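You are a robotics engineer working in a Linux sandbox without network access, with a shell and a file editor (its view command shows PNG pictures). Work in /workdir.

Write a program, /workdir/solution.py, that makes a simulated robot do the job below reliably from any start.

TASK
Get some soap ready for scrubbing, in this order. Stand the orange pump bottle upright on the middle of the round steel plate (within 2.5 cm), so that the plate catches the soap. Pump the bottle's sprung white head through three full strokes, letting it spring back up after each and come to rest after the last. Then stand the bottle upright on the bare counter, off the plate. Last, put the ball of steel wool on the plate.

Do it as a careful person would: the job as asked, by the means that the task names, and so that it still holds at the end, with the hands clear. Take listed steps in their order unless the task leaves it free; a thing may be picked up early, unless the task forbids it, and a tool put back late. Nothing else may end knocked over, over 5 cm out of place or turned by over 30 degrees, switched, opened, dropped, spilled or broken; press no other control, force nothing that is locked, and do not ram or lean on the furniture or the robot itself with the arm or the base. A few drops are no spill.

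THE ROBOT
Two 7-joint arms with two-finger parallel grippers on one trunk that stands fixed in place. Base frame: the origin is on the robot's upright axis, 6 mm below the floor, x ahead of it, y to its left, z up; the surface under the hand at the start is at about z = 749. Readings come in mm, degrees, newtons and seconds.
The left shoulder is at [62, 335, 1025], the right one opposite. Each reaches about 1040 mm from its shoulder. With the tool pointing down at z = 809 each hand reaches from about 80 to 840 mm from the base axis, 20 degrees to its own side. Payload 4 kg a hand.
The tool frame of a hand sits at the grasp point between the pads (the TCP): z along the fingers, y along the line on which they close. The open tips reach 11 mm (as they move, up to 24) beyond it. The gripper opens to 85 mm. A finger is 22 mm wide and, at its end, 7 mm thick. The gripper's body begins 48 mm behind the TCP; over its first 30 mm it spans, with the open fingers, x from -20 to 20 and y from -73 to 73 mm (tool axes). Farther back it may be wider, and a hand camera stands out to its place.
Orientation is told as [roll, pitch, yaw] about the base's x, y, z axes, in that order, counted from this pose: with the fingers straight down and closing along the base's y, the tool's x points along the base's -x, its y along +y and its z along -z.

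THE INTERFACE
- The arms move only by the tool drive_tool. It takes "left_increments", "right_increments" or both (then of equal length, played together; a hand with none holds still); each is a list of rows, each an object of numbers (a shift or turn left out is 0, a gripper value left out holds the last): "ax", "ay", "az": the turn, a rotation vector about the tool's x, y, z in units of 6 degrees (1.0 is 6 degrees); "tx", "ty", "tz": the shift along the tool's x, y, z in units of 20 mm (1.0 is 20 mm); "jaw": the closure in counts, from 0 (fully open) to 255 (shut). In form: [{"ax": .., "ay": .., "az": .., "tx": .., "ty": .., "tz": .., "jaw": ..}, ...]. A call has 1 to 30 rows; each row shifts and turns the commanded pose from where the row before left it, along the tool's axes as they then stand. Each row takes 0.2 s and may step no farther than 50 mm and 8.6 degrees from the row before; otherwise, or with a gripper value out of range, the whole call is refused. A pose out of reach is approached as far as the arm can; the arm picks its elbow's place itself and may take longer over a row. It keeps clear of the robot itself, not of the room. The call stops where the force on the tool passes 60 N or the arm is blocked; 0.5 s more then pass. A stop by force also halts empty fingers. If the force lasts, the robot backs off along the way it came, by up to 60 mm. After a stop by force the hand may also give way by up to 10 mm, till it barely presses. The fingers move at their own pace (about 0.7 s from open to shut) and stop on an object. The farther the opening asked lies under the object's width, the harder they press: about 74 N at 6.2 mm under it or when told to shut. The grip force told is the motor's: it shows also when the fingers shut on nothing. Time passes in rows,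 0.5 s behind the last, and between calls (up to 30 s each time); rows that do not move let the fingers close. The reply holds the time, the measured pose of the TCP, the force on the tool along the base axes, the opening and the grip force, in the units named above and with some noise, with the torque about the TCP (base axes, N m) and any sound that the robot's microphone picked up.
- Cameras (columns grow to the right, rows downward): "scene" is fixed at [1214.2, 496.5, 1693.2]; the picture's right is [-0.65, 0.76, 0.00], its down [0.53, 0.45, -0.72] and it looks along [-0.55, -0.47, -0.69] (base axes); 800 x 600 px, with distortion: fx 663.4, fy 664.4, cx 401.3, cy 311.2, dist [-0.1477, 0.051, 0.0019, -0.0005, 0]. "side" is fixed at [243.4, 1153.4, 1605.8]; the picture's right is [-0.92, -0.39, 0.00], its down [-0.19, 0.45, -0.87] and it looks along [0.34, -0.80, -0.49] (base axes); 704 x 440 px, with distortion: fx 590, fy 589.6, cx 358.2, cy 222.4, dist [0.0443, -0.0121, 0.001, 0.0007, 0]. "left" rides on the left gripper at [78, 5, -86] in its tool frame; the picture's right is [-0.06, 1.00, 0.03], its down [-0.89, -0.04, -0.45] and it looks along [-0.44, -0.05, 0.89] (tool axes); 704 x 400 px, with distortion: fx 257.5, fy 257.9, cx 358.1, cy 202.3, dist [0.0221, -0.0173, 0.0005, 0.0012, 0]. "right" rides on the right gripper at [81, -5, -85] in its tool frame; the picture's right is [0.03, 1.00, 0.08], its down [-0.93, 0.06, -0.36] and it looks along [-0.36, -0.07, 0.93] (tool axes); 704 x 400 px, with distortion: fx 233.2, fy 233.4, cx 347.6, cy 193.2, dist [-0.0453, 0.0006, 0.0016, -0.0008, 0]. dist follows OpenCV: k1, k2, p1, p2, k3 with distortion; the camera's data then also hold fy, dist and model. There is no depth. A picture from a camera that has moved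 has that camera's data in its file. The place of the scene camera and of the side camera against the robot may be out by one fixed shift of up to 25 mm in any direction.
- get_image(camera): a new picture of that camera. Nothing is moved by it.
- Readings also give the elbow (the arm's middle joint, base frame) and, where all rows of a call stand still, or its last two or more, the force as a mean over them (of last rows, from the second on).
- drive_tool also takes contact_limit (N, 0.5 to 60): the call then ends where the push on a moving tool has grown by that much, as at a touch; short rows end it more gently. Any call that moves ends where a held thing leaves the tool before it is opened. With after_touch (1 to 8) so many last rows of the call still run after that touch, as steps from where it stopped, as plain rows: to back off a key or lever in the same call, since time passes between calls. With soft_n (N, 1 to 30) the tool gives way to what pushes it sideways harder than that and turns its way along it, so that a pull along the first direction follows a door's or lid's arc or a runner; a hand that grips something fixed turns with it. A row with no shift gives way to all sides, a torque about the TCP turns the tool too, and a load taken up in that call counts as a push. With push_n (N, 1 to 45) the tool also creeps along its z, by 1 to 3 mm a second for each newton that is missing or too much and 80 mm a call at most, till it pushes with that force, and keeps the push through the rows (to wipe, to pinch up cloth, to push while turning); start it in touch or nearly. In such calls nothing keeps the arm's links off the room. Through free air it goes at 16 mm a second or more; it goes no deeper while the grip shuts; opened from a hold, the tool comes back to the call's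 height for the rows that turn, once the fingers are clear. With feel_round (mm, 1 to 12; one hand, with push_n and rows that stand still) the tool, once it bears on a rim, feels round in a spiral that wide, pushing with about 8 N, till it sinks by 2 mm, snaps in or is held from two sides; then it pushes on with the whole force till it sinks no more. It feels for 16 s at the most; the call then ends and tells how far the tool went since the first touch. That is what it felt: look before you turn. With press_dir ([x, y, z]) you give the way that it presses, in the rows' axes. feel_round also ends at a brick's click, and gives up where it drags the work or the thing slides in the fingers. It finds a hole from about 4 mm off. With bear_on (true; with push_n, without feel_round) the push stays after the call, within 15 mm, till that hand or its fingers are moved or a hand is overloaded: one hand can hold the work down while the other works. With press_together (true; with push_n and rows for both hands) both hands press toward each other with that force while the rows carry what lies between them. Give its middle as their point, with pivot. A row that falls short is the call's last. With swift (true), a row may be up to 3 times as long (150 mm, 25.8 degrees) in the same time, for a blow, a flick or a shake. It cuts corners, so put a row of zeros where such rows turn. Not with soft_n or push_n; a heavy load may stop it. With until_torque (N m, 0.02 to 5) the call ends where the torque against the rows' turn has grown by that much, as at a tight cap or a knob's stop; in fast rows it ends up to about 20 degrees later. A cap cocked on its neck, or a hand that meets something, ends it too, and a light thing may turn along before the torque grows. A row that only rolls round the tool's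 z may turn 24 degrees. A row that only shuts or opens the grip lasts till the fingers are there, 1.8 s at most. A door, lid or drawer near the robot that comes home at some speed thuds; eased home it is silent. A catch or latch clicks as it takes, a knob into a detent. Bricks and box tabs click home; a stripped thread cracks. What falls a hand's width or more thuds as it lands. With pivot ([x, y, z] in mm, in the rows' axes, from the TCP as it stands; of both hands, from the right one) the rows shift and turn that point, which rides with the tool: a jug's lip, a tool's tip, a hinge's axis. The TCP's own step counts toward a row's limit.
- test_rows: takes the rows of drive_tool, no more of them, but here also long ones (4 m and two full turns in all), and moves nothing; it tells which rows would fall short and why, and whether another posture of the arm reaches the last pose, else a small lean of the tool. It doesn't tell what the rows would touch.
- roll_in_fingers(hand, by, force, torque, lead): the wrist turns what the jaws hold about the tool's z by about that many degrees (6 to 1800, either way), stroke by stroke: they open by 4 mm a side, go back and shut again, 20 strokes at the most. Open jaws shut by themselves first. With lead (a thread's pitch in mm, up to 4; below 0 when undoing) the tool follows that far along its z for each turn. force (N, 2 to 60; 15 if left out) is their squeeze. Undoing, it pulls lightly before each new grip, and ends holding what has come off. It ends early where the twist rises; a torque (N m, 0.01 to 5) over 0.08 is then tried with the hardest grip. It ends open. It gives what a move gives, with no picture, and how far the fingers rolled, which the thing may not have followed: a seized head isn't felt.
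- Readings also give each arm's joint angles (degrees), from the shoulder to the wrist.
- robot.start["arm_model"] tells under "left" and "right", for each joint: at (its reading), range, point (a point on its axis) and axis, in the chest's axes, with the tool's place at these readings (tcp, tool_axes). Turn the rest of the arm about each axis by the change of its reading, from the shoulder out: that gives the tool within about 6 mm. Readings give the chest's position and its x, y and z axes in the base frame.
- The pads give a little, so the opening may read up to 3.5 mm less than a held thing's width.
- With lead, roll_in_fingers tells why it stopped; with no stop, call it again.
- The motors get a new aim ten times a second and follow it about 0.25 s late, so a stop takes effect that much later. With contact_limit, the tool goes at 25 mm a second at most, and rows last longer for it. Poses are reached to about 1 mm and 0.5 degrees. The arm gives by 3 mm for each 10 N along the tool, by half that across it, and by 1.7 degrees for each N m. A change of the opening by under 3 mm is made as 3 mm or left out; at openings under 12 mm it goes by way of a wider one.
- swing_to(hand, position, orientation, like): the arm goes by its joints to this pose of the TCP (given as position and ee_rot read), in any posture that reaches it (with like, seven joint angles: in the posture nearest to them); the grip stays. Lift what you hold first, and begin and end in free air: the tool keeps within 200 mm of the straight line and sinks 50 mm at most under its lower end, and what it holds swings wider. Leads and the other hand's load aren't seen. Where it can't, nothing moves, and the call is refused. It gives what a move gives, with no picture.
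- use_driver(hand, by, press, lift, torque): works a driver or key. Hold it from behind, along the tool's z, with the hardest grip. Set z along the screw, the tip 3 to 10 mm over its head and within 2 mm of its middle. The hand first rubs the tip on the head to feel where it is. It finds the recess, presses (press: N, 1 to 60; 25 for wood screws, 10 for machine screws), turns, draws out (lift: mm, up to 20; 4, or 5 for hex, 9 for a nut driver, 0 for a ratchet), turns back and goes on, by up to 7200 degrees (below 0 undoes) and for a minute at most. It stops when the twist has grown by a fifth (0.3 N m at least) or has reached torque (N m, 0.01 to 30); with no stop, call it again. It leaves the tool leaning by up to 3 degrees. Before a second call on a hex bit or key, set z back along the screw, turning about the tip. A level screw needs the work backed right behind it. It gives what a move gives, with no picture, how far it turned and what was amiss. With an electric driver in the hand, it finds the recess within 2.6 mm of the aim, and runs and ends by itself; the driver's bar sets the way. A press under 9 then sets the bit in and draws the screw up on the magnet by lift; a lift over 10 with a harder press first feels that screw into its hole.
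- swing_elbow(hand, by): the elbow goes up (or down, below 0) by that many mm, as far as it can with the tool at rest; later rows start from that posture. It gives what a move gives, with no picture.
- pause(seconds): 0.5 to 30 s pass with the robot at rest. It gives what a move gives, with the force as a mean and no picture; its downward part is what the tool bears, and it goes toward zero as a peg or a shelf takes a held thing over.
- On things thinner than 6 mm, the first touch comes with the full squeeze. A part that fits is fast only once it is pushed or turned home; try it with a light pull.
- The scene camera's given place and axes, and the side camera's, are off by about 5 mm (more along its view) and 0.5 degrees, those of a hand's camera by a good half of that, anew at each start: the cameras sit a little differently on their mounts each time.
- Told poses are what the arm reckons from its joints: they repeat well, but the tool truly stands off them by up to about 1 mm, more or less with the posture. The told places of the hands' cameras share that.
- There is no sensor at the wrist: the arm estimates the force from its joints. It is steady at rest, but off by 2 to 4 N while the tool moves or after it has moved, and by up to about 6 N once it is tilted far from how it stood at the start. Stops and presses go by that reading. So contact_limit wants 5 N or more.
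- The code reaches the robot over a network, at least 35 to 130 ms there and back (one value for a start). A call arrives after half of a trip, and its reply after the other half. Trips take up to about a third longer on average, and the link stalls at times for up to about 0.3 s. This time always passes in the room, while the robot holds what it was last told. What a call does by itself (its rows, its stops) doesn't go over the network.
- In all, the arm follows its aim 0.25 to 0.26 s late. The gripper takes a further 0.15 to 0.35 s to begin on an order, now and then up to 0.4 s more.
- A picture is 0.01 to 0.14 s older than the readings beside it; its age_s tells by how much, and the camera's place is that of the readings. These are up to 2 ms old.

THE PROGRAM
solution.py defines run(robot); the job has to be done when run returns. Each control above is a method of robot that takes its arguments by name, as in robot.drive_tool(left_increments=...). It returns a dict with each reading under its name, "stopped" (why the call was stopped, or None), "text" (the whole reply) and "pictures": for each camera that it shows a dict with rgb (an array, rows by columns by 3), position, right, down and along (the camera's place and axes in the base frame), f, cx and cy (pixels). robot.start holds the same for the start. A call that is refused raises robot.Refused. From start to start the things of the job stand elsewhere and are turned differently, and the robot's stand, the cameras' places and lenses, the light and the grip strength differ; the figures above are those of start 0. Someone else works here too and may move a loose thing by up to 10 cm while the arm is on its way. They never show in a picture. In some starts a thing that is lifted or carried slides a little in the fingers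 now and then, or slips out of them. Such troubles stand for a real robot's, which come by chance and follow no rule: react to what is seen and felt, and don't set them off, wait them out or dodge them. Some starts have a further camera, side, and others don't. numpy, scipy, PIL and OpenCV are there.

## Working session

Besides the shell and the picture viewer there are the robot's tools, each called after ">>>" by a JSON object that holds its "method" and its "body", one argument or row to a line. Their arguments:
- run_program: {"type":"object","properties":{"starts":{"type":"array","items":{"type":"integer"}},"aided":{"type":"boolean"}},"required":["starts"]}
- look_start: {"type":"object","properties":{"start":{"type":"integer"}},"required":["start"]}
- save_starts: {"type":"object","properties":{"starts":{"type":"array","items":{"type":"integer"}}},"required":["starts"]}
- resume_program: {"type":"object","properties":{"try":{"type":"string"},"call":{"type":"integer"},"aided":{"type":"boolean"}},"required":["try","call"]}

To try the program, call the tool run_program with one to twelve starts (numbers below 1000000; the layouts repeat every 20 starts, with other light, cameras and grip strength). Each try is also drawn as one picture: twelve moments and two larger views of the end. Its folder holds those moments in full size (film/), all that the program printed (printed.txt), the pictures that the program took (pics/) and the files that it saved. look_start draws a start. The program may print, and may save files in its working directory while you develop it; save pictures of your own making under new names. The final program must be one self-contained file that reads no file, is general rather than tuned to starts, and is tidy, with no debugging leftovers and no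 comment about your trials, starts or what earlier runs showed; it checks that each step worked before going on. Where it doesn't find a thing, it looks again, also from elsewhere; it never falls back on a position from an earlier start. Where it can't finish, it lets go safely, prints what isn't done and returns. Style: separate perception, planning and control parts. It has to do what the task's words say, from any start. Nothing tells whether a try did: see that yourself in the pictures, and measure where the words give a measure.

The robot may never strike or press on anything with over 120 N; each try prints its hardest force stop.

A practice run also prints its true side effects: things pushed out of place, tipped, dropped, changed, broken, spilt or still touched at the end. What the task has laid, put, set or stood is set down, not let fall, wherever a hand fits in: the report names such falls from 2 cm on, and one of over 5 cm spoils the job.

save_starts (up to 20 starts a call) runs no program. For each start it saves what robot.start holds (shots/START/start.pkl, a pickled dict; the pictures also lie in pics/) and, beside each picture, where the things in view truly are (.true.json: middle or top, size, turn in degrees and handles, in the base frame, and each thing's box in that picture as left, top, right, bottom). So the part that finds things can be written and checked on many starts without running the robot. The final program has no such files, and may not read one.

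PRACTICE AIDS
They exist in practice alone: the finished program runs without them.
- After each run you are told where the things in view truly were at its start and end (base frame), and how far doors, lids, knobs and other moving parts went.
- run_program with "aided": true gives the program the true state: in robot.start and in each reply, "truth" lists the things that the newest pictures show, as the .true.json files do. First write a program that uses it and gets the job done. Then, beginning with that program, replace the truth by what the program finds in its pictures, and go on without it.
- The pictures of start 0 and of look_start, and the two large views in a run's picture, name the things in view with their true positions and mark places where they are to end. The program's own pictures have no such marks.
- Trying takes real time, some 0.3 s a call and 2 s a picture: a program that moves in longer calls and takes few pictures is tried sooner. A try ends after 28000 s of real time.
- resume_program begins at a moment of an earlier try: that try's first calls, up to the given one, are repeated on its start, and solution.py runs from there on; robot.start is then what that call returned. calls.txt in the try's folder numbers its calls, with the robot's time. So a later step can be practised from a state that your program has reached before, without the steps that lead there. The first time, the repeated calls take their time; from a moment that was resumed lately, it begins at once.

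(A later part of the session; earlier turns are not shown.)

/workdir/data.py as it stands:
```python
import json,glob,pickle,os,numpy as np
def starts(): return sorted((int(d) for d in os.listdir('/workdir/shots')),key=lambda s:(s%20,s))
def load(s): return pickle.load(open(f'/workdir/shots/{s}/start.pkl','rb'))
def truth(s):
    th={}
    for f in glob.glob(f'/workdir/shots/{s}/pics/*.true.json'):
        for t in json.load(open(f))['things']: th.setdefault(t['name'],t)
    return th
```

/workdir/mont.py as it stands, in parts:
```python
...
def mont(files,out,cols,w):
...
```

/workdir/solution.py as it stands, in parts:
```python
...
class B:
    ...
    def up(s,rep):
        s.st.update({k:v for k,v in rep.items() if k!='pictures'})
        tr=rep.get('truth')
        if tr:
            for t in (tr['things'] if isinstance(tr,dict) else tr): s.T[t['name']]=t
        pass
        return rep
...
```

```bash
cd /workdir
mkdir -p src; cat > src/0_head.py <<'E'
"""Pump soap onto a steel plate, put the bottle aside and lay the steel wool on the plate.

Perception turns pictures into a Scene, planning turns a Scene into collision-free arm motions,
and control carries them out and checks each step. Lengths are in mm, in the base frame.
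The shapes below are nominal: each is multiplied by a scale that is measured in the pictures.
"""
import itertools
from dataclasses import dataclass, replace

import cv2
import numpy as np
from scipy import ndimage
from scipy.optimize import least_squares
from scipy.spatial.transform import Rotation

HANDS = ("left", "right")
UP = np.array([0.0, 0.0, 1.0])
TOOL_DOWN = np.diag([-1.0, 1.0, -1.0])
OPEN = 85.0

BOTTLE_HEIGHTS = (0.0, 4.0, 88.0, 110.0, 120.0)
BOTTLE_RADII = (30.0, 32.5, 32.5, 14.0, 14.0)
HEAD_BACK, HEAD_FRONT, HEAD_WIDTH = -9.5, 50.5, 20.5
HEAD_BOTTOM, HEAD_TOP, STROKE = 144.0, 154.0, 15.0
PLATE_RADIUS, PLATE_RIM, PLATE_FLOOR = 83.0, 14.3, 4.0
WOOL_RADIUS, WOOL_HEIGHT = 33.5, 32.0
CARTON_SIZE = (175.0, 90.0, 220.0)
COUNTER_SIZE = (978.0, 387.0)


class Failure(Exception):
    """A step could not be done."""


def unit(vector):
    return vector / np.linalg.norm(vector, axis=-1, keepdims=True)


def turn(axis, degrees):
    return Rotation.from_rotvec(np.radians(degrees) * np.asarray(axis, float)).as_matrix()


def bearing(vector):
    return np.degrees(np.arctan2(vector[1], vector[0]))


def apart(a, b):
    """Distance between two places as seen from above."""
    return np.linalg.norm((np.asarray(a) - b)[..., :2], axis=-1)


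def tip_reach(width):
    """How far the finger tips stand beyond the TCP at an opening."""
    return np.sqrt(57.0 ** 2 - (width / 2 - 5.5) ** 2) - 33.0


def outside(*excess):
    """Signed distance from a convex shape, given how far points lie beyond each pair of its faces."""
    excess = np.stack(np.broadcast_arrays(*excess))
    return np.linalg.norm(np.maximum(excess, 0), axis=0) + np.minimum(excess.max(axis=0), 0)


def box_distance(points, low, high):
    return outside(*np.moveaxis(np.maximum(np.asarray(low) - points, points - np.asarray(high)), -1, 0))


# ---------------------------------------------------------------------------------------------
# The things
# ---------------------------------------------------------------------------------------------

@dataclass
class Bottle:
    foot: np.ndarray
    scale: float
    girth: float
    nozzle: float = 0.0

    @property
    def radius(self):
        return max(BOTTLE_RADII) * self.girth

    def point(self, local):
        """Base coordinates of nominal ones: toward the nozzle, across it and up."""
        return self.foot + self.scale * np.asarray(local, float) @ turn(UP, self.nozzle).T

    def body_distance(self, points):
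        height = points[..., 2] - self.foot[2]
        radius = self.girth * np.interp(height / self.scale, BOTTLE_HEIGHTS, BOTTLE_RADII)
        return outside(apart(points, self.foot) - radius,
                       np.maximum(-height, height - BOTTLE_HEIGHTS[-1] * self.scale))

    def distance(self, points):
        local = (points - self.foot) @ turn(UP, self.nozzle) / self.scale
        head = box_distance(local, (HEAD_BACK, -HEAD_WIDTH / 2, HEAD_BOTTOM), (HEAD_FRONT, HEAD_WIDTH / 2, HEAD_TOP))
        return np.minimum(self.body_distance(points), head * self.scale)


@dataclass
class Disc:
    """A round thing that lies flat: the plate or the steel wool."""
    foot: np.ndarray
    radius: float
    height: float

    def distance(self, points):
        height = points[..., 2] - self.foot[2]
        return outside(apart(points, self.foot) - self.radius, np.maximum(-height, height - self.height))


@dataclass
class Carton:
    foot: np.ndarray
    yaw: float
    size: np.ndarray

    def distance(self, points):
        local = (points - self.foot) @ turn(UP, self.yaw)
        return box_distance(local, self.size * (-0.5, -0.5, 0), self.size * (0.5, 0.5, 1))


@dataclass
class Counter:
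    """The counter top. Its own x runs to the right along the wall and its own y toward the wall."""
    middle: np.ndarray
    yaw: float
    length: float
    depth: float

    def to_local(self, points):
        return (points - self.middle) @ turn(UP, self.yaw)

    def to_base(self, local):
        return self.middle + np.asarray(local, float) @ turn(UP, self.yaw).T

    def inset(self, points):
        """How far points lie inside the counter's outline."""
        local = np.abs(self.to_local(points))
        return np.minimum(self.length / 2 - local[..., 0], self.depth / 2 - local[..., 1])


E
cat > src/1_view.py <<'E'
# ---------------------------------------------------------------------------------------------
# Perception
# ---------------------------------------------------------------------------------------------

def tool_pose(readings, hand):
    angles = Rotation.from_euler("xyz", readings[hand + "_ee_rot"], degrees=True)
    return np.array(readings[hand + "_position"], float), angles.as_matrix() @ TOOL_DOWN


class View:
    """A picture with its camera's geometry and a mask of what its own fingers leave visible."""

    def __init__(self, camera, picture, readings):
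        self.on_hand = camera in HANDS
        self.rgb = np.asarray(picture["rgb"], np.uint8)
        self.origin = np.array(picture["position"], float)
        self.axes = Rotation.from_matrix([picture["right"], picture["down"], picture["along"]]).as_matrix()
        self.focal = np.array([picture["f"], picture.get("fy", picture["f"])], float)
        self.centre = np.array([picture["cx"], picture["cy"]], float)
        self.distortion = np.array(picture.get("dist", [0] * 5), float)
        self.visible = np.ones(self.rgb.shape[:2], np.uint8)
        if self.on_hand:
            self._mask_fingers(*tool_pose(readings, camera), readings[camera + "_width"])

    def _mask_fingers(self, position, rotation, width):
        tip, gap = tip_reach(width), width / 2
        parts = ((11, ((gap, tip), (gap + 8, tip), (gap, tip - 45), (gap + 10, tip - 45))),
                 (19, ((gap, tip - 42), (gap + 28, tip - 40), (75, -66), (3, -66))),
                 (22, ((0, -48), (30, -48), (0, -66), (40, -66))))
        for (half, outline), side in itertools.product(parts, (-1, 1)):
            corners = np.array([(x, side * y, z) for y, z in outline for x in (-half, half)])
            pixels = self.project(position + corners @ rotation.T).astype(np.int32)
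            cv2.fillConvexPoly(self.visible, cv2.convexHull(pixels), 0)
        self.visible = cv2.erode(self.visible, round_kernel(11))

    def project(self, points):
        local = (points - self.origin) @ self.axes.T
        flat = np.clip(local[..., :2] / np.maximum(local[..., 2:], 1e-3), -5, 5)
        x, y = flat[..., 0], flat[..., 1]
        k1, k2, p1, p2, k3 = self.distortion
        r2 = np.minimum(x * x + y * y, 1.3 * np.sum((self.centre / self.focal) ** 2))
        radial = 1 + r2 * (k1 + r2 * (k2 + r2 * k3))
        bent = np.stack([x * radial + 2 * p1 * x * y + p2 * (r2 + 2 * x * x),
                         y * radial + 2 * p2 * x * y + p1 * (r2 + 2 * y * y)], axis=-1)
        return bent * self.focal + self.centre

    def rays(self, pixels):
        bent = (np.reshape(pixels, (-1, 1, 2)) - self.centre) / self.focal
        flat = cv2.undistortPointsIter(bent, np.eye(3), self.distortion, None, None, (3, 40, 1e-7))[:, 0]
        return unit(np.c_[flat, np.ones(len(flat))] @ self.axes)

    def sample(self, image, points):
        """The values of an image of this view at a two-dimensional array of points."""
        pixels = self.project(points).astype(np.float32)
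        return cv2.remap(image.astype(np.float32), pixels[..., 0], pixels[..., 1], cv2.INTER_LINEAR)

    def sees(self, points):
        return self.sample(self.visible, points) > 0.99

    def coloured(self, hue, spread, saturation):
        hsv = cv2.cvtColor(cv2.GaussianBlur(self.rgb, (0, 0), 0.8).astype(np.float32) / 255, cv2.COLOR_RGB2HSV)
        near = np.abs((hsv[..., 0] - hue + 180) % 360 - 180) < spread
        return (near & (hsv[..., 1] > saturation) & (hsv[..., 2] > 0.15)).astype(np.uint8) & self.visible


def round_kernel(radius):
    return cv2.getStructuringElement(cv2.MORPH_ELLIPSE, (2 * int(radius) + 1,) * 2)


def blur(image, sigma):
    return cv2.GaussianBlur(image.astype(np.float32), (0, 0), sigma)


def plane_grid(middle, half_x, half_y, cell, yaw=0.0):
    """A level grid of points round a middle; columns run along the yaw's direction."""
    x, y = np.meshgrid(*(cell * np.arange(-(half // cell), half // cell + 1) for half in (half_x, half_y)))
    return middle + np.stack([x, y, np.zeros_like(x)], axis=-1) @ turn(UP, yaw).T


def blobs(mask, count, least_area=50):
    """The largest connected patches of a mask, as masks."""
    _, labels, stats, _ = cv2.connectedComponentsWithStats(cv2.morphologyEx(mask, cv2.MORPH_CLOSE, round_kernel(2)))
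    order = 1 + np.argsort(-stats[1:, cv2.CC_STAT_AREA])[:count]
    return [(labels == i).astype(np.uint8) for i in order if stats[i, cv2.CC_STAT_AREA] >= least_area]


def outline_rays(view, mask, count=120):
    """Rays through the boundary of a mask, without the parts that the fingers or the frame cut off."""
    mask = ndimage.binary_fill_holes(mask)
    clear = view.visible > 0
    rows, columns = np.nonzero((mask[:, 1:] != mask[:, :-1]) & clear[:, 1:] & clear[:, :-1])
    upright = np.c_[columns + 0.5, rows]
    rows, columns = np.nonzero((mask[1:] != mask[:-1]) & clear[1:] & clear[:-1])
    pixels = np.r_[upright, np.c_[columns, rows + 0.5]]
    return view.rays(pixels[::len(pixels) // count + 1]) if len(pixels) else np.zeros((0, 3))


def outline_error(view, rays, distance, middle, reach):
    """By how many pixels outline rays miss a solid; rays through it count little, as it may be partly hidden."""
    depth = np.linalg.norm(middle - view.origin)
    steps = np.linspace(max(depth - reach, 10), depth + reach, 70)
    miss = distance(view.origin + rays[:, None] * steps[:, None]).min(axis=1) * view.focal[0] / depth
    miss /= 1 + view.focal[0] / depth
    return np.where(miss > 0, 2 * np.log1p(np.abs(miss) / 2), np.tanh(miss))


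E
cat > src/2_bottle.py <<'E'
def orange(view):
    return view.coloured(hue=11, spread=21, saturation=0.42)


def bottle_silhouette(view, bottle):
    angles = np.linspace(0, 2 * np.pi, 24, endpoint=False)
    ring = np.c_[np.cos(angles), np.sin(angles), np.zeros(24)]
    rings = [view.project(bottle.foot + ring * radius * bottle.girth + UP * height * bottle.scale)
             for height, radius in zip(BOTTLE_HEIGHTS, BOTTLE_RADII)]
    mask = np.zeros_like(view.visible)
    for lower, upper in zip(rings, rings[1:]):
        cv2.fillConvexPoly(mask, cv2.convexHull(np.rint(np.r_[lower, upper]).astype(np.int32)), 1)
    return mask & view.visible


def best_patch(view, patches, bottle):
    """The orange patch that matches a bottle best, and their overlap from 0 to 1."""
    expected = bottle_silhouette(view, bottle)
    scored = [(cv2.countNonZero(patch & expected) / cv2.countNonZero(patch | expected), patch) for patch in patches]
    return max(scored, key=lambda item: item[0], default=(0.0, None))


def fit_bottle(views, guess, sized):
    """Fit the body to its outlines. A bottle that is already sized keeps its size and its height."""
    outlines = []
    for view in views:
        overlap, patch = best_patch(view, blobs(orange(view), 8), guess)
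        if overlap > 0.15:
            redness = blur(view.rgb @ np.array([1, -0.5, -0.5]), 0.6)
            sharp = (redness > 0.45 * np.median(redness[patch > 0])) & (cv2.dilate(patch, round_kernel(2)) > 0)
            outlines.append((view, outline_rays(view, sharp)))

    def changed(step):
        x, y, z, tall, wide = np.r_[step, 0, 0, 0][:5]
        return replace(guess, foot=guess.foot + (x, y, z), scale=guess.scale + tall / 100, girth=guess.girth + wide / 100)

    def errors(step):
        bottle = changed(step)
        misses = [outline_error(view, rays, bottle.body_distance, guess.point((0, 0, 60)), 95)
                  * (1.0 if view.on_hand else 0.15) for view, rays in outlines]
        return np.concatenate(misses + [0.02 * step, [150 * (bottle.scale - bottle.girth)]])

    return changed(least_squares(errors, np.zeros(2 if sized else 5), x_scale=5.0, max_nfev=40).x)


def find_bottle(views, lowest, highest):
    """Find an upright bottle of unknown size, its foot between two heights, where orange patches agree."""
    patches = [blobs(orange(view), 8) for view in views]
    sights = [(view, view.rays(np.argwhere(patch).mean(axis=0)[::-1])[0])
              for view, found in zip(views, patches) for patch in found]
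    best, best_score = None, 0.0
    for (first, ray_a), (second, ray_b) in itertools.combinations(sights, 2):
        if np.linalg.norm(first.origin - second.origin) < 80:
            continue
        depths = np.linalg.lstsq(np.c_[ray_a, -ray_b], second.origin - first.origin, rcond=None)[0]
        a, b = first.origin + depths[0] * ray_a, second.origin + depths[1] * ray_b
        guess = Bottle((a + b) / 2 - 58 * UP, 1.05, 1.05)
        if depths.min() > 80 and np.linalg.norm(a - b) < 60 and lowest < guess.foot[2] < highest and a[0] > 0:
            score = sum(best_patch(view, found, guess)[0] ** 2 for view, found in zip(views, patches))
            if score > best_score:
                best, best_score = guess, score
    if best is None:
        return None
    bottle = fit_bottle(views, fit_bottle(views, best, False), False)
    overlaps = [best_patch(view, found, bottle)[0] for view, found in zip(views, patches)]
    return bottle if sorted(overlaps)[-2] > 0.45 and 0.75 < bottle.scale < 1.35 else None


E
cat > build.sh <<'E'
#!/bin/bash
cd /workdir; cat src/[0-9]*.py > sol.py
if [ "$1" = dev ]; then cat sol.py src/debug.py > solution.py; elif [ "$1" = final ]; then cp sol.py solution.py; fi
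E
chmod +x build.sh; ./build.sh; cat >> data.py <<'E'
def views(s,side=True):
    import sol
    st=load(s); return st,[sol.View(c,p,st) for c,p in st['pictures'].items() if side or c!='side']
E
cat > t_bottle.py <<'E'
from data import *; import sol,time,sys
from multiprocessing import Pool
def f(a):
    s,side=a
    st,V=views(s,side); t=truth(s); z=min(st['left_position'][2],st['right_position'][2])
    b=sol.find_bottle(V,z-520,z-150); tb=t['hand wash bottle']; sc=t['utility counter']['size'][1]/978
    if b is None: return np.full(5,np.nan)
    return np.r_[b.foot-[*tb['centre'][:2],tb['foot_top_z'][0]],100*(b.scale/sc-1),100*(b.girth/sc-1)]
np.set_printoptions(precision=1,suppress=True)
for side in(True,False):
    t=time.time(); E=np.array(Pool(2).map(f,[(s,side) for s in starts()])); print(time.time()-t,np.nanmedian(E,0),np.nanstd(E,0))
    for s,e in zip(starts(),E):
        if not np.abs(e).max()<14: print(s,e)
E
OMP_NUM_THREADS=1 python3 t_bottle.py
```

```text
16.962860107421875 [ 0.1 -0.2 -2.4 -2.9 -3. ] [ 3.3  8.7 13.1  2.4  2.4]
2 [  6.4   8.4 -14.4  -6.   -6. ]
3 [  5.7   4.  -19.9   0.6   0.6]
7 [ -0.2 -17.7 -25.5   2.9   2.8]
9 [nan nan nan nan nan]
29 [nan nan nan nan nan]
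5049 [ 12.  -51.7 -83.4  -2.2  -2.2]
5053 [ -1.4  -0.2 -32.3   4.8   4.8]
5059 [  2.  -29.  -30.    4.1   3.9]
12.430541038513184 [-0.2  0.1 -1.3 -3.2 -3.3] [3.4 5.6 9.1 2.6 2.6]
1 [nan nan nan nan nan]
3 [  6.5   4.6 -21.6   1.1   1.1]
23 [nan nan nan nan nan]
24 [ 12.4   1.1 -23.1   0.5   0.3]
7 [ -0.2 -17.7 -25.5   2.9   2.8]
5048 [nan nan nan nan nan]
9 [nan nan nan nan nan]
29 [nan nan nan nan nan]
5049 [nan nan nan nan nan]
5053 [ -1.9  -0.3 -37.1   5.7   5.7]
5059 [  2.  -28.7 -29.5   3.9   3.7]
```

```bash
cd /workdir; cat > t_prof.py <<'E'
from data import *; from sol import *; import sol; from mont import mont
ims=[]
def show(v,b):
    px=v.project(b.point([[0,0,0],[0,0,160],[50,0,150]])); c=px.mean(0); r=max(np.abs(px-c).max()*1.3,20); k=200/r
    M=np.array([[k,0,200-k*c[0]],[0,k,200-k*c[1]]]); im=cv2.warpAffine(v.rgb[...,::-1],M,(400,400),flags=cv2.INTER_CUBIC)
    a=np.linspace(0,6.283,40)
    for h,r in zip(BOTTLE_HEIGHTS,BOTTLE_RADII):
        p=v.project(b.point(np.c_[r*np.cos(a),r*np.sin(a),a*0+h])); cv2.polylines(im,[np.int32(np.rint((p-c)*k+200))],1,(0,255,0))
    for z in(HEAD_TOP,HEAD_BOTTOM):
        p=v.project(b.point([[HEAD_BACK,-10.25,z],[HEAD_BACK,10.25,z],[HEAD_FRONT,10.25,z],[HEAD_FRONT,-10.25,z]])); cv2.polylines(im,[np.int32(np.rint((p-c)*k+200))],1,(255,0,0))
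    ims.append(im)
def tb(t):
    sc=t['utility counter']['size'][1]/978; b=t['hand wash bottle']; return Bottle(np.array([*b['centre'][:2],b['foot_top_z'][0]]),sc,sc,b['yaw']-90)
for s in(0,1,13,6,18): show(views(s)[1][2],tb(truth(s)))
for f in('008_start6/1_left','007_start14/1_left','007_start14/2_left','007_start14/5_right','007_start34/7_right'):
    d=pickle.load(open(f'runs/{f}.pkl','rb')); show(View(f.split('_')[-1],d['pic'],d['st']),tb(d['T']))
mont(ims,'m1.png',5,400)
E
python3 t_prof.py
```

```text
(no output)
```

View /workdir/m1.png

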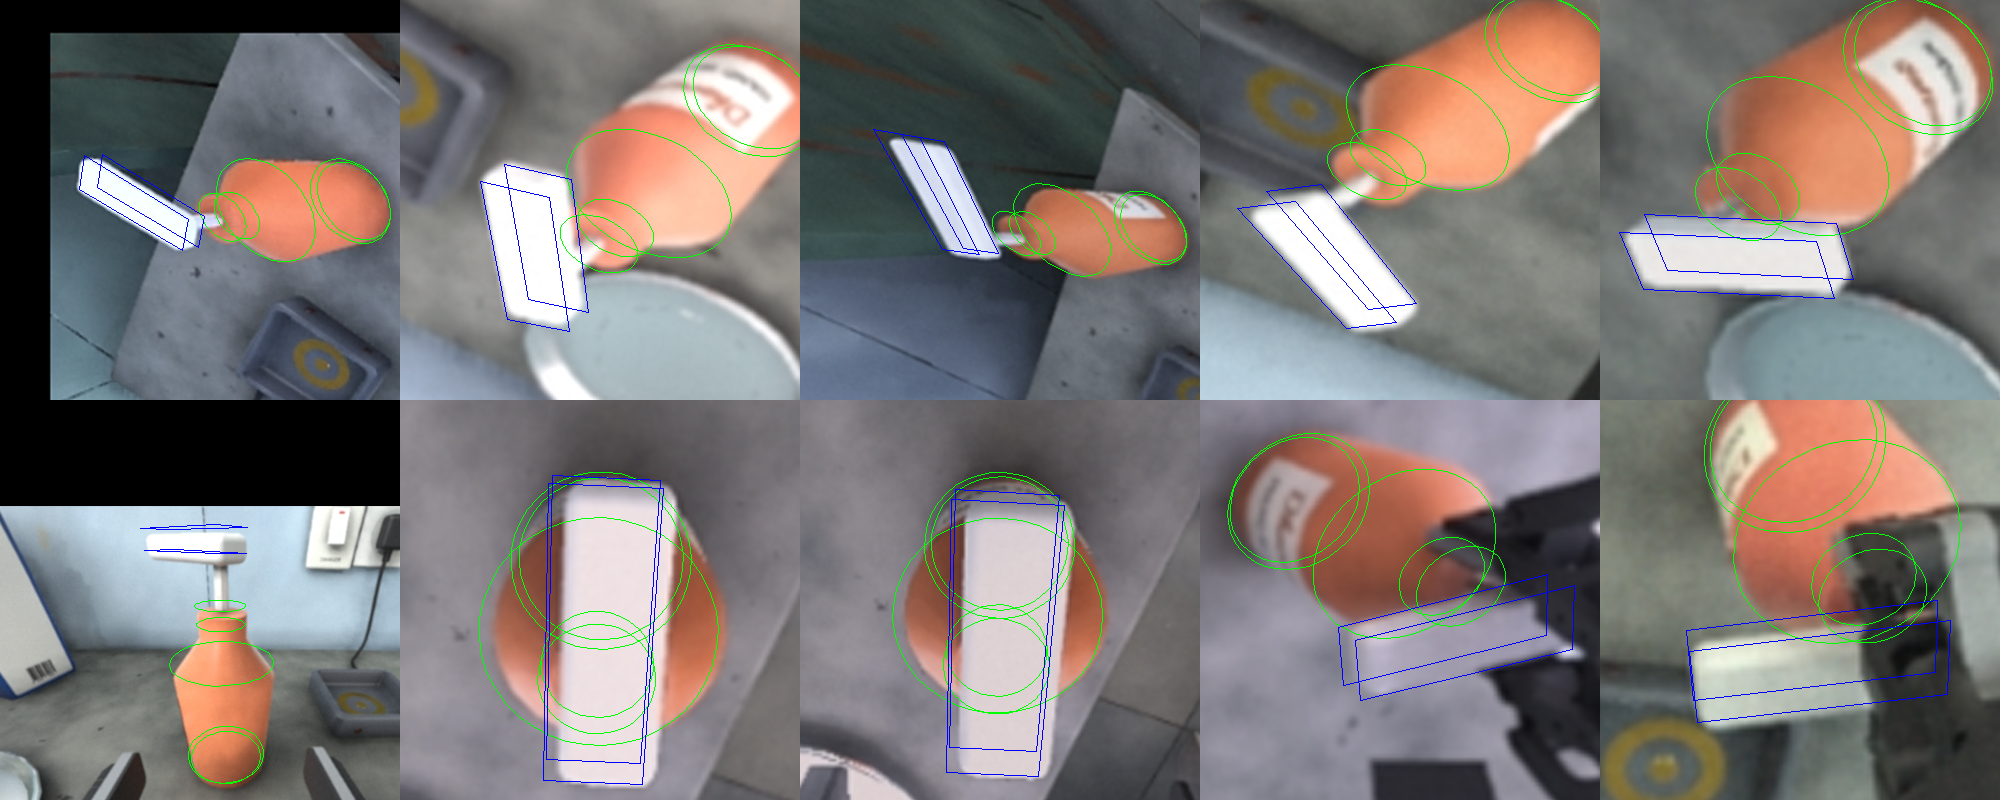

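```bash
cd /workdir; sed -i 's/^BOTTLE_HEIGHTS.*/BOTTLE_HEIGHTS = (0.0, 5.0, 87.0, 109.0, 120.0)/; s/^BOTTLE_RADII.*/BOTTLE_RADII = (29.0, 31.7, 31.7, 13.5, 13.5)/' src/0_head.py
cat > src/3_things.py <<'E'
def log_colour(view, points, sigma=1.0):
    return np.log(blur(view.sample(view.rgb, points), sigma) + 12)


def tone(logs):
    """Brightness and two colour contrasts; in logarithms, a colour cast only shifts them."""
    return logs @ np.array([[1 / 3, 1, -0.5], [1 / 3, 0, 1], [1 / 3, -1, -0.5]], np.float32)


def seen_well(view, points, border):
    return cv2.erode(view.sees(points).astype(np.uint8), round_kernel(border)).astype(np.float32)


def counter_edges(views, grid):
    """Per view, the slopes of the colour along the grid's columns and rows, and where they are valid."""
    for view in views:
        along_y, along_x = np.gradient(tone(log_colour(view, grid)) * (1, 2.5, 2.5), axis=(0, 1))
        yield along_x, along_y, seen_well(view, grid, 4) * (1.0 if view.on_hand else 0.5)


def room_direction(views, bottle):
    """The direction, up to right angles, that most level edges in the room share."""
    votes = np.zeros(180)
    for along_x, along_y, weight in counter_edges(views, plane_grid(bottle.foot, 900, 900, 5)):
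        tensor = np.sum((along_x + 1j * along_y) ** 2, axis=-1)
        tensor = blur(tensor.real, 2.5) + 1j * blur(tensor.imag, 2.5)
        strength = np.tanh(np.abs(tensor) / 0.004) * cv2.erode(weight, round_kernel(5))
        votes += np.histogram(np.degrees(np.angle(tensor)) / 2 % 90, 180, (0, 90), weights=strength)[0]
    return np.argmax(ndimage.gaussian_filter1d(votes, 2, mode="wrap")) / 2 + 0.25


def find_counter(views, bottle):
    """The rectangle of edges round the bottle on which the views agree at the height of its foot."""
    cell = 5
    half_x, half_y = (int(size * bottle.scale / 2 / cell) for size in COUNTER_SIZE)
    best, best_score = None, 0.0
    for yaw in room_direction(views, bottle) - np.array([90, 180]):
        grid = plane_grid(bottle.foot, 2 * half_x * cell + 150, 2 * half_y * cell + 150, cell, yaw)
        ends, sides, total = 0, 0, 0.5
        for along_x, along_y, weight in counter_edges(views, grid):
            across = np.linalg.norm(cv2.blur(along_x, (1, 11)), axis=-1)
            lengthwise = np.linalg.norm(cv2.blur(along_y, (11, 1)), axis=-1)
            ends = ends + weight * np.tanh(np.maximum(across - 2 * lengthwise, 0) / 0.1)
            sides = sides + weight * np.tanh(np.maximum(lengthwise - 2 * across, 0) / 0.1)
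            total = total + weight
        ends, sides = cv2.blur(ends / total, (1, 2 * half_y)), cv2.blur(sides / total, (2 * half_x, 1))
        near_ends, near_sides = cv2.dilate(ends, np.ones((1, 11))), cv2.dilate(sides, np.ones((5, 1)))
        score = sum(np.roll(near_ends, side * half_x, 1) + 2 * np.roll(near_sides, side * half_y, 0) for side in (-1, 1))
        score = blur(score - 4 * cv2.blur(sides, (1, 2 * half_y - 10)), 2)
        local = (grid - bottle.foot) @ turn(UP, yaw) / cell
        score[(np.abs(local[..., 0]) > half_x) | (np.abs(local[..., 1]) > half_y)] = 0
        row, column = np.unravel_index(np.argmax(score), score.shape)
        if score[row, column] > best_score:
            left, right = (peak_near(ends[row], column + side * half_x, 14) for side in (-1, 1))
            front, back = (peak_near(sides[:, column], row + side * half_y, 7) for side in (-1, 1))
            middle = (grid[front, left] + grid[back, right]) / 2
            best, best_score = Counter(middle, yaw, (right - left) * cell, (back - front) * cell), score[row, column]
    return best


def peak_near(profile, index, spread):
    return np.argmax(profile * np.exp(-0.5 * ((np.arange(len(profile)) - index) / spread) ** 2))


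def ring(inner, outer, cell):
    """Weights that average over a ring, and the outward direction at each of them as a complex number."""
    steps = cell * np.arange(-int(outer / cell) - 1, int(outer / cell) + 2)
    offset = steps + 1j * steps[:, None]
    weights = np.clip(np.minimum(np.abs(offset) - inner, outer - np.abs(offset)) / cell + 0.5, 0, 1)
    return weights / weights.sum(), np.exp(1j * np.angle(offset))


def correlate(image, kernel):
    return cv2.filter2D(image.astype(np.float32), -1, kernel.astype(np.float32), borderType=cv2.BORDER_CONSTANT)


def rim_evidence(views, grid, cell, radii):
    """For each radius and centre, the share of that circle along which the views show an edge."""
    edges, total = 0, 0
    for view in views:
        along_y, along_x = np.gradient(tone(log_colour(view, grid, 0.8))[..., 0])
        slope, weight = (along_x + 1j * along_y) / cell, seen_well(view, grid, 3)
        edges = edges + weight * np.tanh(np.abs(slope) / 0.04) * np.exp(1j * np.angle(slope))
        total = total + weight
    evidence = []
    for radius in radii:
        weights, outward = ring(radius - cell, radius + cell, cell)
        inward = -correlate(edges.real, weights * outward.real) - correlate(edges.imag, weights * outward.imag)
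        evidence.append(inward / (correlate(total, weights) + 0.3))
    return np.array(evidence)


def find_plate(views, counter, scale, radius=None):
    """The bright circle on the counter."""
    cell, height = 2.5, PLATE_RIM * scale
    grid = plane_grid(counter.middle + UP * height, counter.length / 2 + 80, counter.depth / 2 + 80, cell, counter.yaw)
    radii = PLATE_RADIUS * scale * np.arange(0.9, 1.11, 0.02) if radius is None else radius + np.arange(-2.0, 3.0, 2.0)
    evidence = rim_evidence(views, grid, cell, radii) * (counter.inset(grid) > 0)
    size, row, column = np.unravel_index(np.argmax(evidence), evidence.shape)
    DEBUG['plate'] = evidence.max(), evidence[:, apart(grid, grid[row, column]) > 60].max()
    return Disc(grid[row, column] - UP * height, radii[size], height) if evidence.max() > 0.25 else None


def find_wool(views, counter, scale, others):
    """The round, colourless patch of fine glitter that lies clear of the other things."""
    cell, radius, height = 2.0, WOOL_RADIUS * scale, WOOL_HEIGHT * scale
    level = UP * 0.6 * height
    grid = plane_grid(counter.middle + level, counter.length / 2 + 50, counter.depth / 2 + 50, cell, counter.yaw)
    on_counter = counter.inset(grid) > 10
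    glitter, total = 0, 0
    for view in views:
        weight = seen_well(view, grid, 3)
        if np.count_nonzero(weight[on_counter]) < 500:
            continue
        bright = np.log(blur(view.rgb.mean(axis=2), 0.7) + 20)
        fine = np.sqrt(np.maximum(cv2.cornerMinEigenVal(bright - blur(bright, 2.5), 5), 0))
        fine, colour = view.sample(fine, grid), tone(log_colour(view, grid, 2.0))[..., 1:]
        plain = on_counter & (weight > 0)
        tint = np.linalg.norm(colour - np.median(colour[plain], axis=0), axis=-1)
        rough = np.clip(np.log(fine / np.percentile(fine[plain], 35) + 1e-6) - 0.6, 0, 1)
        glitter = glitter + weight * rough * np.clip((0.45 - tint) / 0.15, 0, 1)
        total = total + weight
    if np.isscalar(total):
        return None
    inner, outer = ring(-cell, radius, cell)[0], ring(radius + 4, radius + 20, cell)[0]
    evidence = (correlate(glitter, inner) / (correlate(total, inner) + 0.3)
                - correlate(glitter, outer) / (correlate(total, outer) + 0.01))
    free = np.all([on_counter] + [thing.distance(grid) > radius / 2 for thing in others], axis=0)
    evidence = blur(evidence, 1.5) * free
    row, column = np.unravel_index(np.argmax(evidence), evidence.shape)
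    DEBUG['wool'] = evidence.max(), evidence[apart(grid, grid[row, column]) > 60].max()
    DEBUG['glitter'] = glitter / (total + 0.01)
    return Disc(grid[row, column] - level, radius, height) if evidence.max() > 0.3 else None


def find_carton(views, counter, scale):
    """The tall blue carton: an upright box fitted round the blue in all views."""
    size = np.array(CARTON_SIZE) * (scale, scale, 1.05)
    grid = plane_grid(counter.middle, counter.length / 2, counter.depth / 2, 10, counter.yaw)
    hulls = []
    for view in views:
        blue = view.coloured(hue=222, spread=20, saturation=0.62)
        for patch in blobs(cv2.dilate(blue, round_kernel(5)), 1, least_area=900):
            hull = cv2.convexHull(cv2.findNonZero(patch & blue))
            hulls.append((view, cv2.fillConvexPoly(np.zeros_like(blue), hull, 1)))
    if len(hulls) < 2:
        return None
    cover = sum(view.sample(hull, grid + UP * height) for view, hull in hulls for height in (20, 70, 120, 170))
    foot = grid[np.unravel_index(np.argmax(blur(cover, 3)), cover.shape)]
    outlines = [(view, outline_rays(view, hull, 60)) for view, hull in hulls]

    def changed(step):
        return Carton(foot + (step[0], step[1], 0), step[2], size + step[3:])

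    def errors(step):
        misses = [outline_error(view, rays, changed(step).distance, foot + UP * 110, 190)
                  * (1.0 if view.on_hand else 0.4) for view, rays in outlines]
        return np.concatenate(misses + [step[3:] * (0.4, 0.6, 0.06)])

    fits = [least_squares(errors, [0, 0, yaw, 0, 0, 0], x_scale=10.0, max_nfev=25) for yaw in range(0, 180, 45)]
    return changed(min(fits, key=lambda fit: fit.cost).x)


DEBUG = {}
E
./build.sh; cat >> data.py <<'E'
def true_things(t):
    import sol
    c=t['utility counter']; sc=c['size'][1]/978; z=c['top'][2]; b=t['hand wash bottle']
    o=dict(sc=sc,counter=sol.Counter(np.array(c['top']),c['yaw']-270,c['size'][1],c['size'][0]),bottle=sol.Bottle(np.array([*b['centre'][:2],b['foot_top_z'][0]]),sc,sc,b['yaw']-90),
      plate=sol.Disc(np.array([*t['steel side plate']['centre'][:2],z]),83*sc,14.3*sc),wool=sol.Disc(np.array([*t['steel scourer']['centre'][:2],z]),33.5*sc,32*sc))
    if 'washing powder box' in t:
        k=t['washing powder box']; o['carton']=sol.Carton(np.array([*k['centre'][:2],z]),k['yaw'],np.array(k['size']))
    return o
E
cat > t_all.py <<'E'
from data import *; import sol,time,sys
from multiprocessing import Pool
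def f(s):
    st,V=views(s,s%3>0); T=true_things({**truth(s%20),**truth(s%20+20),**truth(s%20+5040),**truth(s)}); z=min(st['left_position'][2],st['right_position'][2]); N=np.nan
    b=sol.find_bottle(V,z-520,z-150)
    if b is None or abs(b.foot[2]-T['bottle'].foot[2])>30: b=T['bottle']
    c=sol.find_counter(V,b); tc=T['counter']
    m=tc.to_local(c.middle); ce=[c.yaw-tc.yaw,m[0]-(c.length-tc.length)/2,m[0]+(c.length-tc.length)/2,m[1]-(c.depth-tc.depth)/2,m[1]+(c.depth-tc.depth)/2]
    p=sol.find_plate(V,c,b.scale); k=sol.find_carton(V,c,b.scale); w=sol.find_wool(V,c,b.scale,[x for x in(b,k) if x])
    ke=[sol.apart(k.foot,T['carton'].foot),(k.yaw-T['carton'].yaw+90)%180-90,k.size[2]-T['carton'].size[2]] if 'carton' in T and k else [N]*3
    return np.r_[ce,sol.apart(p.foot,T['plate'].foot) if p else 999,100*np.array(sol.DEBUG['plate']),sol.apart(w.foot,T['wool'].foot) if w else 999,100*np.array(sol.DEBUG['wool']),ke],k
np.set_printoptions(precision=0,suppress=True,linewidth=200)
t=time.time(); R=Pool(2).map(f,starts()); E=np.array([r[0] for r in R]); print(time.time()-t,'yaw l r f b | plate | wool | carton'); print(np.nanpercentile(E,[0,10,50,90,100],axis=0))
for s,e in zip(starts(),E):
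    if np.abs(e[1:5]).max()>35 or e[5]>20 or e[8]>20 or e[11]>12: print(s,e)
pickle.dump({s:r[1] for s,r in zip(starts(),R)},open('cartons.pkl','wb'))
for i in range(0,60,3):
    K=np.array([[*r[1].foot[:2],r[1].yaw%180,r[1].size[2]] if r[1] else [0]*4 for r in R[i:i+3]])
    if np.ptp(K,axis=0).max()>18: print('carton',i//3,K.ravel())
E
OMP_NUM_THREADS=1 python3 t_all.py
```

```text
42.61060380935669 yaw l r f b | plate | wool | carton
[[  -1. -367. -434. -329. -306.    1.   16.   14.    2.   21.   15.    9.  -41.  -33.]
 [  -1.  -46.   24.  -45.  -81.    3.   28.   17.    5.   32.   22.   10.  -32.  -33.]
 [  -0.  -18.   30.  -25.  -13.    7.   37.   20.   11.   48.   25.   20.   -9.    5.]
 [   1.  194.   42.  -11.   30.   24.   47.   24.  300.   58.   32.   32.    3.   30.]
 [  90.  413.  376.   67.   45.  999.   61.   36.  999.   65.   42.  119.   12.   30.]]
0 [  0. 207.  29. -26. -43.   5.  40.  17.  10.  53.  22.  nan  nan  nan]
20 [ -0. -34. -77. -29. -51.   6.  35.  20.   5.  49.  24.  nan  nan  nan]
1 [  0. -39.  36. -30.  16.   4.  33.  18.  14.  54.  22.  nan  nan  nan]
21 [  0. -30.  35. -23. -52.   6.  39.  23.  13.  47.  27.  nan  nan  nan]
2 [  0. -32.  31. -24. -44.   7.  32.  21.   7.  58.  26.  nan  nan  nan]
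22 [  -0. -367. -434. -119. -119.   11.   34.   21.    5.   42.   26.   nan   nan   nan]
5042 [  0. 348. 336. -30. -50.  13.  36.  15.  12.  51.  23.  nan  nan  nan]
3 [  1.  98.  71. -23. -10.  11.  31.  18.  16.  52.  23. 119.  -9. -33.]
23 [  0.   2.  35.  12.  45.   9.  36.  24.  10.  59.  24.  32. -32. -24.]
5043 [  1. -32.  31. -30. -72.  22.  43.  22.   2.  47.  24.  25. -41. -33.]
4 [ -1.  22.  20. -27. -60.   4.  30.  18.  12.  53.  24.  nan  nan  nan]
24 [ -1. -46.  37. -21. -34.   8.  41.  26.   3.  58.  29.  nan  nan  nan]
5044 [ -0.  11.  34. -19. -57.   9.  41.  21.   8.  59.  34.  nan  nan  nan]
25 [ -0. -39.  24. -24.  39.   9.  50.  20.   9.  51.  28.  nan  nan  nan]
5045 [ -1. 413. 376. -17.  26.  11.  37.  14. 999.  28.  22.  nan  nan  nan]
6 [ -0. -29.  30. -25.   6.   3.  46.  24.  27.  46.  30.  nan  nan  nan]
26 [ -0.  16.  25. -33. -77.  24.  32.  21.  25.  53.  26.  nan  nan  nan]
5046 [ -1. -35.  34. -36. -65.  10.  40.  30.  37.  39.  33.  nan  nan  nan]
7 [ -1. -41.  39. -19. -25.  15.  39.  20.   8.  65.  22.  nan  nan  nan]
5047 [ -1. -34.  31. -19. -45.   6.  33.  17.  10.  49.  26.  nan  nan  nan]
8 [  0. -48.  29. -17.  24.  19.  45.  22.  10.  63.  37.  nan  nan  nan]
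28 [  1. 102.  34. -28.  -7.   5.  29.  19.  16.  53.  25.  nan  nan  nan]
5048 [  1. -58.  24. -28.  23.  19.  32.  26.  12.  57.  30.  nan  nan  nan]
9 [ -0. -37.  39. -26.  22.   7.  49.  19.   5.  43.  32.  13.  -1.   8.]
29 [  0. -25.  26. -19.  19.   5.  31.  19.  18.  43.  22.  20.  12.  -2.]
5049 [ -0. -12.  29. -42. -14.   4.  48.  20.  30.  43.  28.  30. -22.  -1.]
10 [  0. -18.  34. -45. -57.   3.  41.  22.  21.  44.  23.  nan  nan  nan]
30 [ -1.  -6.  31. -36. -58.   2.  25.  24.  71.  40.  24.  nan  nan  nan]
5050 [  0. -45.  27.  53.  31.  29.  37.  21.  15.  50.  26.  nan  nan  nan]
11 [ -1. -26.  27. -19. -20.   6.  38.  20. 290.  31.  24.  nan  nan  nan]
5051 [ -1. 113.  26. -19. -65.  17.  31.  17.  11.  42.  24.  nan  nan  nan]
12 [ -1.  97.  31. -29. -80.   7.  41.  23. 167.  33.  32.  nan  nan  nan]
32 [ -1. -49.  35. -21.  33.  14.  51.  22.  13.  54.  27.  nan  nan  nan]
5052 [ -1. -19.  35.  19.  18.  10.  61.  26. 383.  45.  28.  nan  nan  nan]
33 [ -1. 114.  22. -14.  22.   7.  41.  17.   3.  60.  42.  nan  nan  nan]
5053 [-1.  3. 26. 67. 38.  2. 27. 18. 30. 48. 22. nan nan nan]
14 [  1. -52.  26. -31. -18.   5.  29.  18.   4.  45.  26.  10.   1.   5.]
34 [  0. 128.  31. -63. -95.   2.  32.  15.   7.  37.  27.  12. -13.   9.]
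5054 [  0. -49. -96. -39. -31.   2.  37.  17.   8.  52.  20.  10.   3.   5.]
15 [ 0. 63. 30. -6. 32.  7. 39. 22. 11. 49. 24. nan nan nan]
35 [  0. 192.  29. -15.  23.  19.  37.  21.  13.  48.  22.   9.   3.  30.]
5055 [  1.  16.  28. -14.  24.   5.  37.  21.   6.  43.  28.  20. -30.  30.]
16 [ -0.  40.  21. -35.  -5. 999.  24.  18.  26.  40.  25.  nan  nan  nan]
36 [  0. -36.  30. -27. -52.  11.  38.  23.   9.  49.  30.  nan  nan  nan]
5056 [  1. -32.  24.  37.  22.  10.  37.  21.   5.  51.  26.  nan  nan  nan]
17 [ -1.   2.  36. -33. -55.   6.  33.  18.   9.  35.  23.  nan  nan  nan]
37 [  89.  343.  367. -329. -306.  999.   20.   19.  999.   29.   26.   nan   nan   nan]
5057 [ -1.   3.  27. -49. -96.   7.  36.  17.  11.  40.  24.  nan  nan  nan]
18 [  1. 169.  27. -14.  30.   4.  41.  22.  10.  56.  29.  nan  nan  nan]
38 [ -0. -37.  31. -15.  29.  12.  38.  22. 999.  21.  20.  nan  nan  nan]
5058 [ -1. 186.  29. -20.  29.  24.  37.  25.  14.  45.  19.  nan  nan  nan]
19 [  90.  367.  278. -238. -232.  999.   20.   19.  999.   21.   21.   nan   nan   nan]
5059 [  90.  347.  313. -249. -263.  999.   16.   16.  999.   27.   23.   nan   nan   nan]
carton 0 [927. -54.  14. 231. 827.  54. 168. 286.   0.   0.   0.   0.]
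carton 1 [ 892. -138.   44.  231.  891. -112.   10.  231.  903. -119.   44.  231.]
carton 2 [953.  25.  34. 228. 920.  70. 180. 236. 923.  51.  63. 237.]
carton 3 [618. 461.  46. 231. 726. 528.  23. 240. 740. 519.  14. 231.]
carton 4 [896.  69.  65. 229.   0.   0.   0.   0. 911.  63.  67. 234.]
carton 5 [861.  42.  20. 231. 889.  10.  14. 231. 857.  34.  26. 231.]
carton 6 [  0.   0.   0.   0. 933. 118.  31. 230.   0.   0.   0.   0.]
carton 7 [ 935.   46.    7.  232.    0.    0.    0.    0. 1008.  124.   57.  231.]
carton 8 [930.  39.  44. 231. 925. 101.  16. 247. 887.  98.  97. 263.]
carton 9 [638. 529.  30. 241. 641. 547.  43. 231. 621. 528.   9. 232.]
carton 10 [ 936. -156.  150.  231.    0.    0.    0.    0.  772.   89.  135.  444.]
carton 11 [874. 147. 106. 329. 953.  56.  18. 231. 924. 121.  81. 231.]
carton 12 [942. -11.  87. 231. 952.  19.  84. 254. 936.  -4.  83. 231.]
carton 13 [894.  27.  74. 231. 895.  66. 173. 231. 858.  71. 169. 246.]
carton 14 [649. 568. 100. 231. 632. 561.  86. 235. 653. 566. 102. 231.]
carton 15 [  0.   0.   0.   0. 878.  76.  60. 231. 856.  96.  27. 231.]
carton 16 [996.  15.  45. 231.   0.   0.   0.   0. 931.  65.  27. 312.]
carton 17 [892. 146.  10. 293. 929. 101. 173. 247. 925. 112. 178. 231.]
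carton 18 [ 899. -124.   46.  231.  802.    3.  168.  303.  903. -111.   48.  231.]
carton 19 [ 924. -109.  173.  227.    0.    0.    0.    0.  903. -135.  101.  231.]
```

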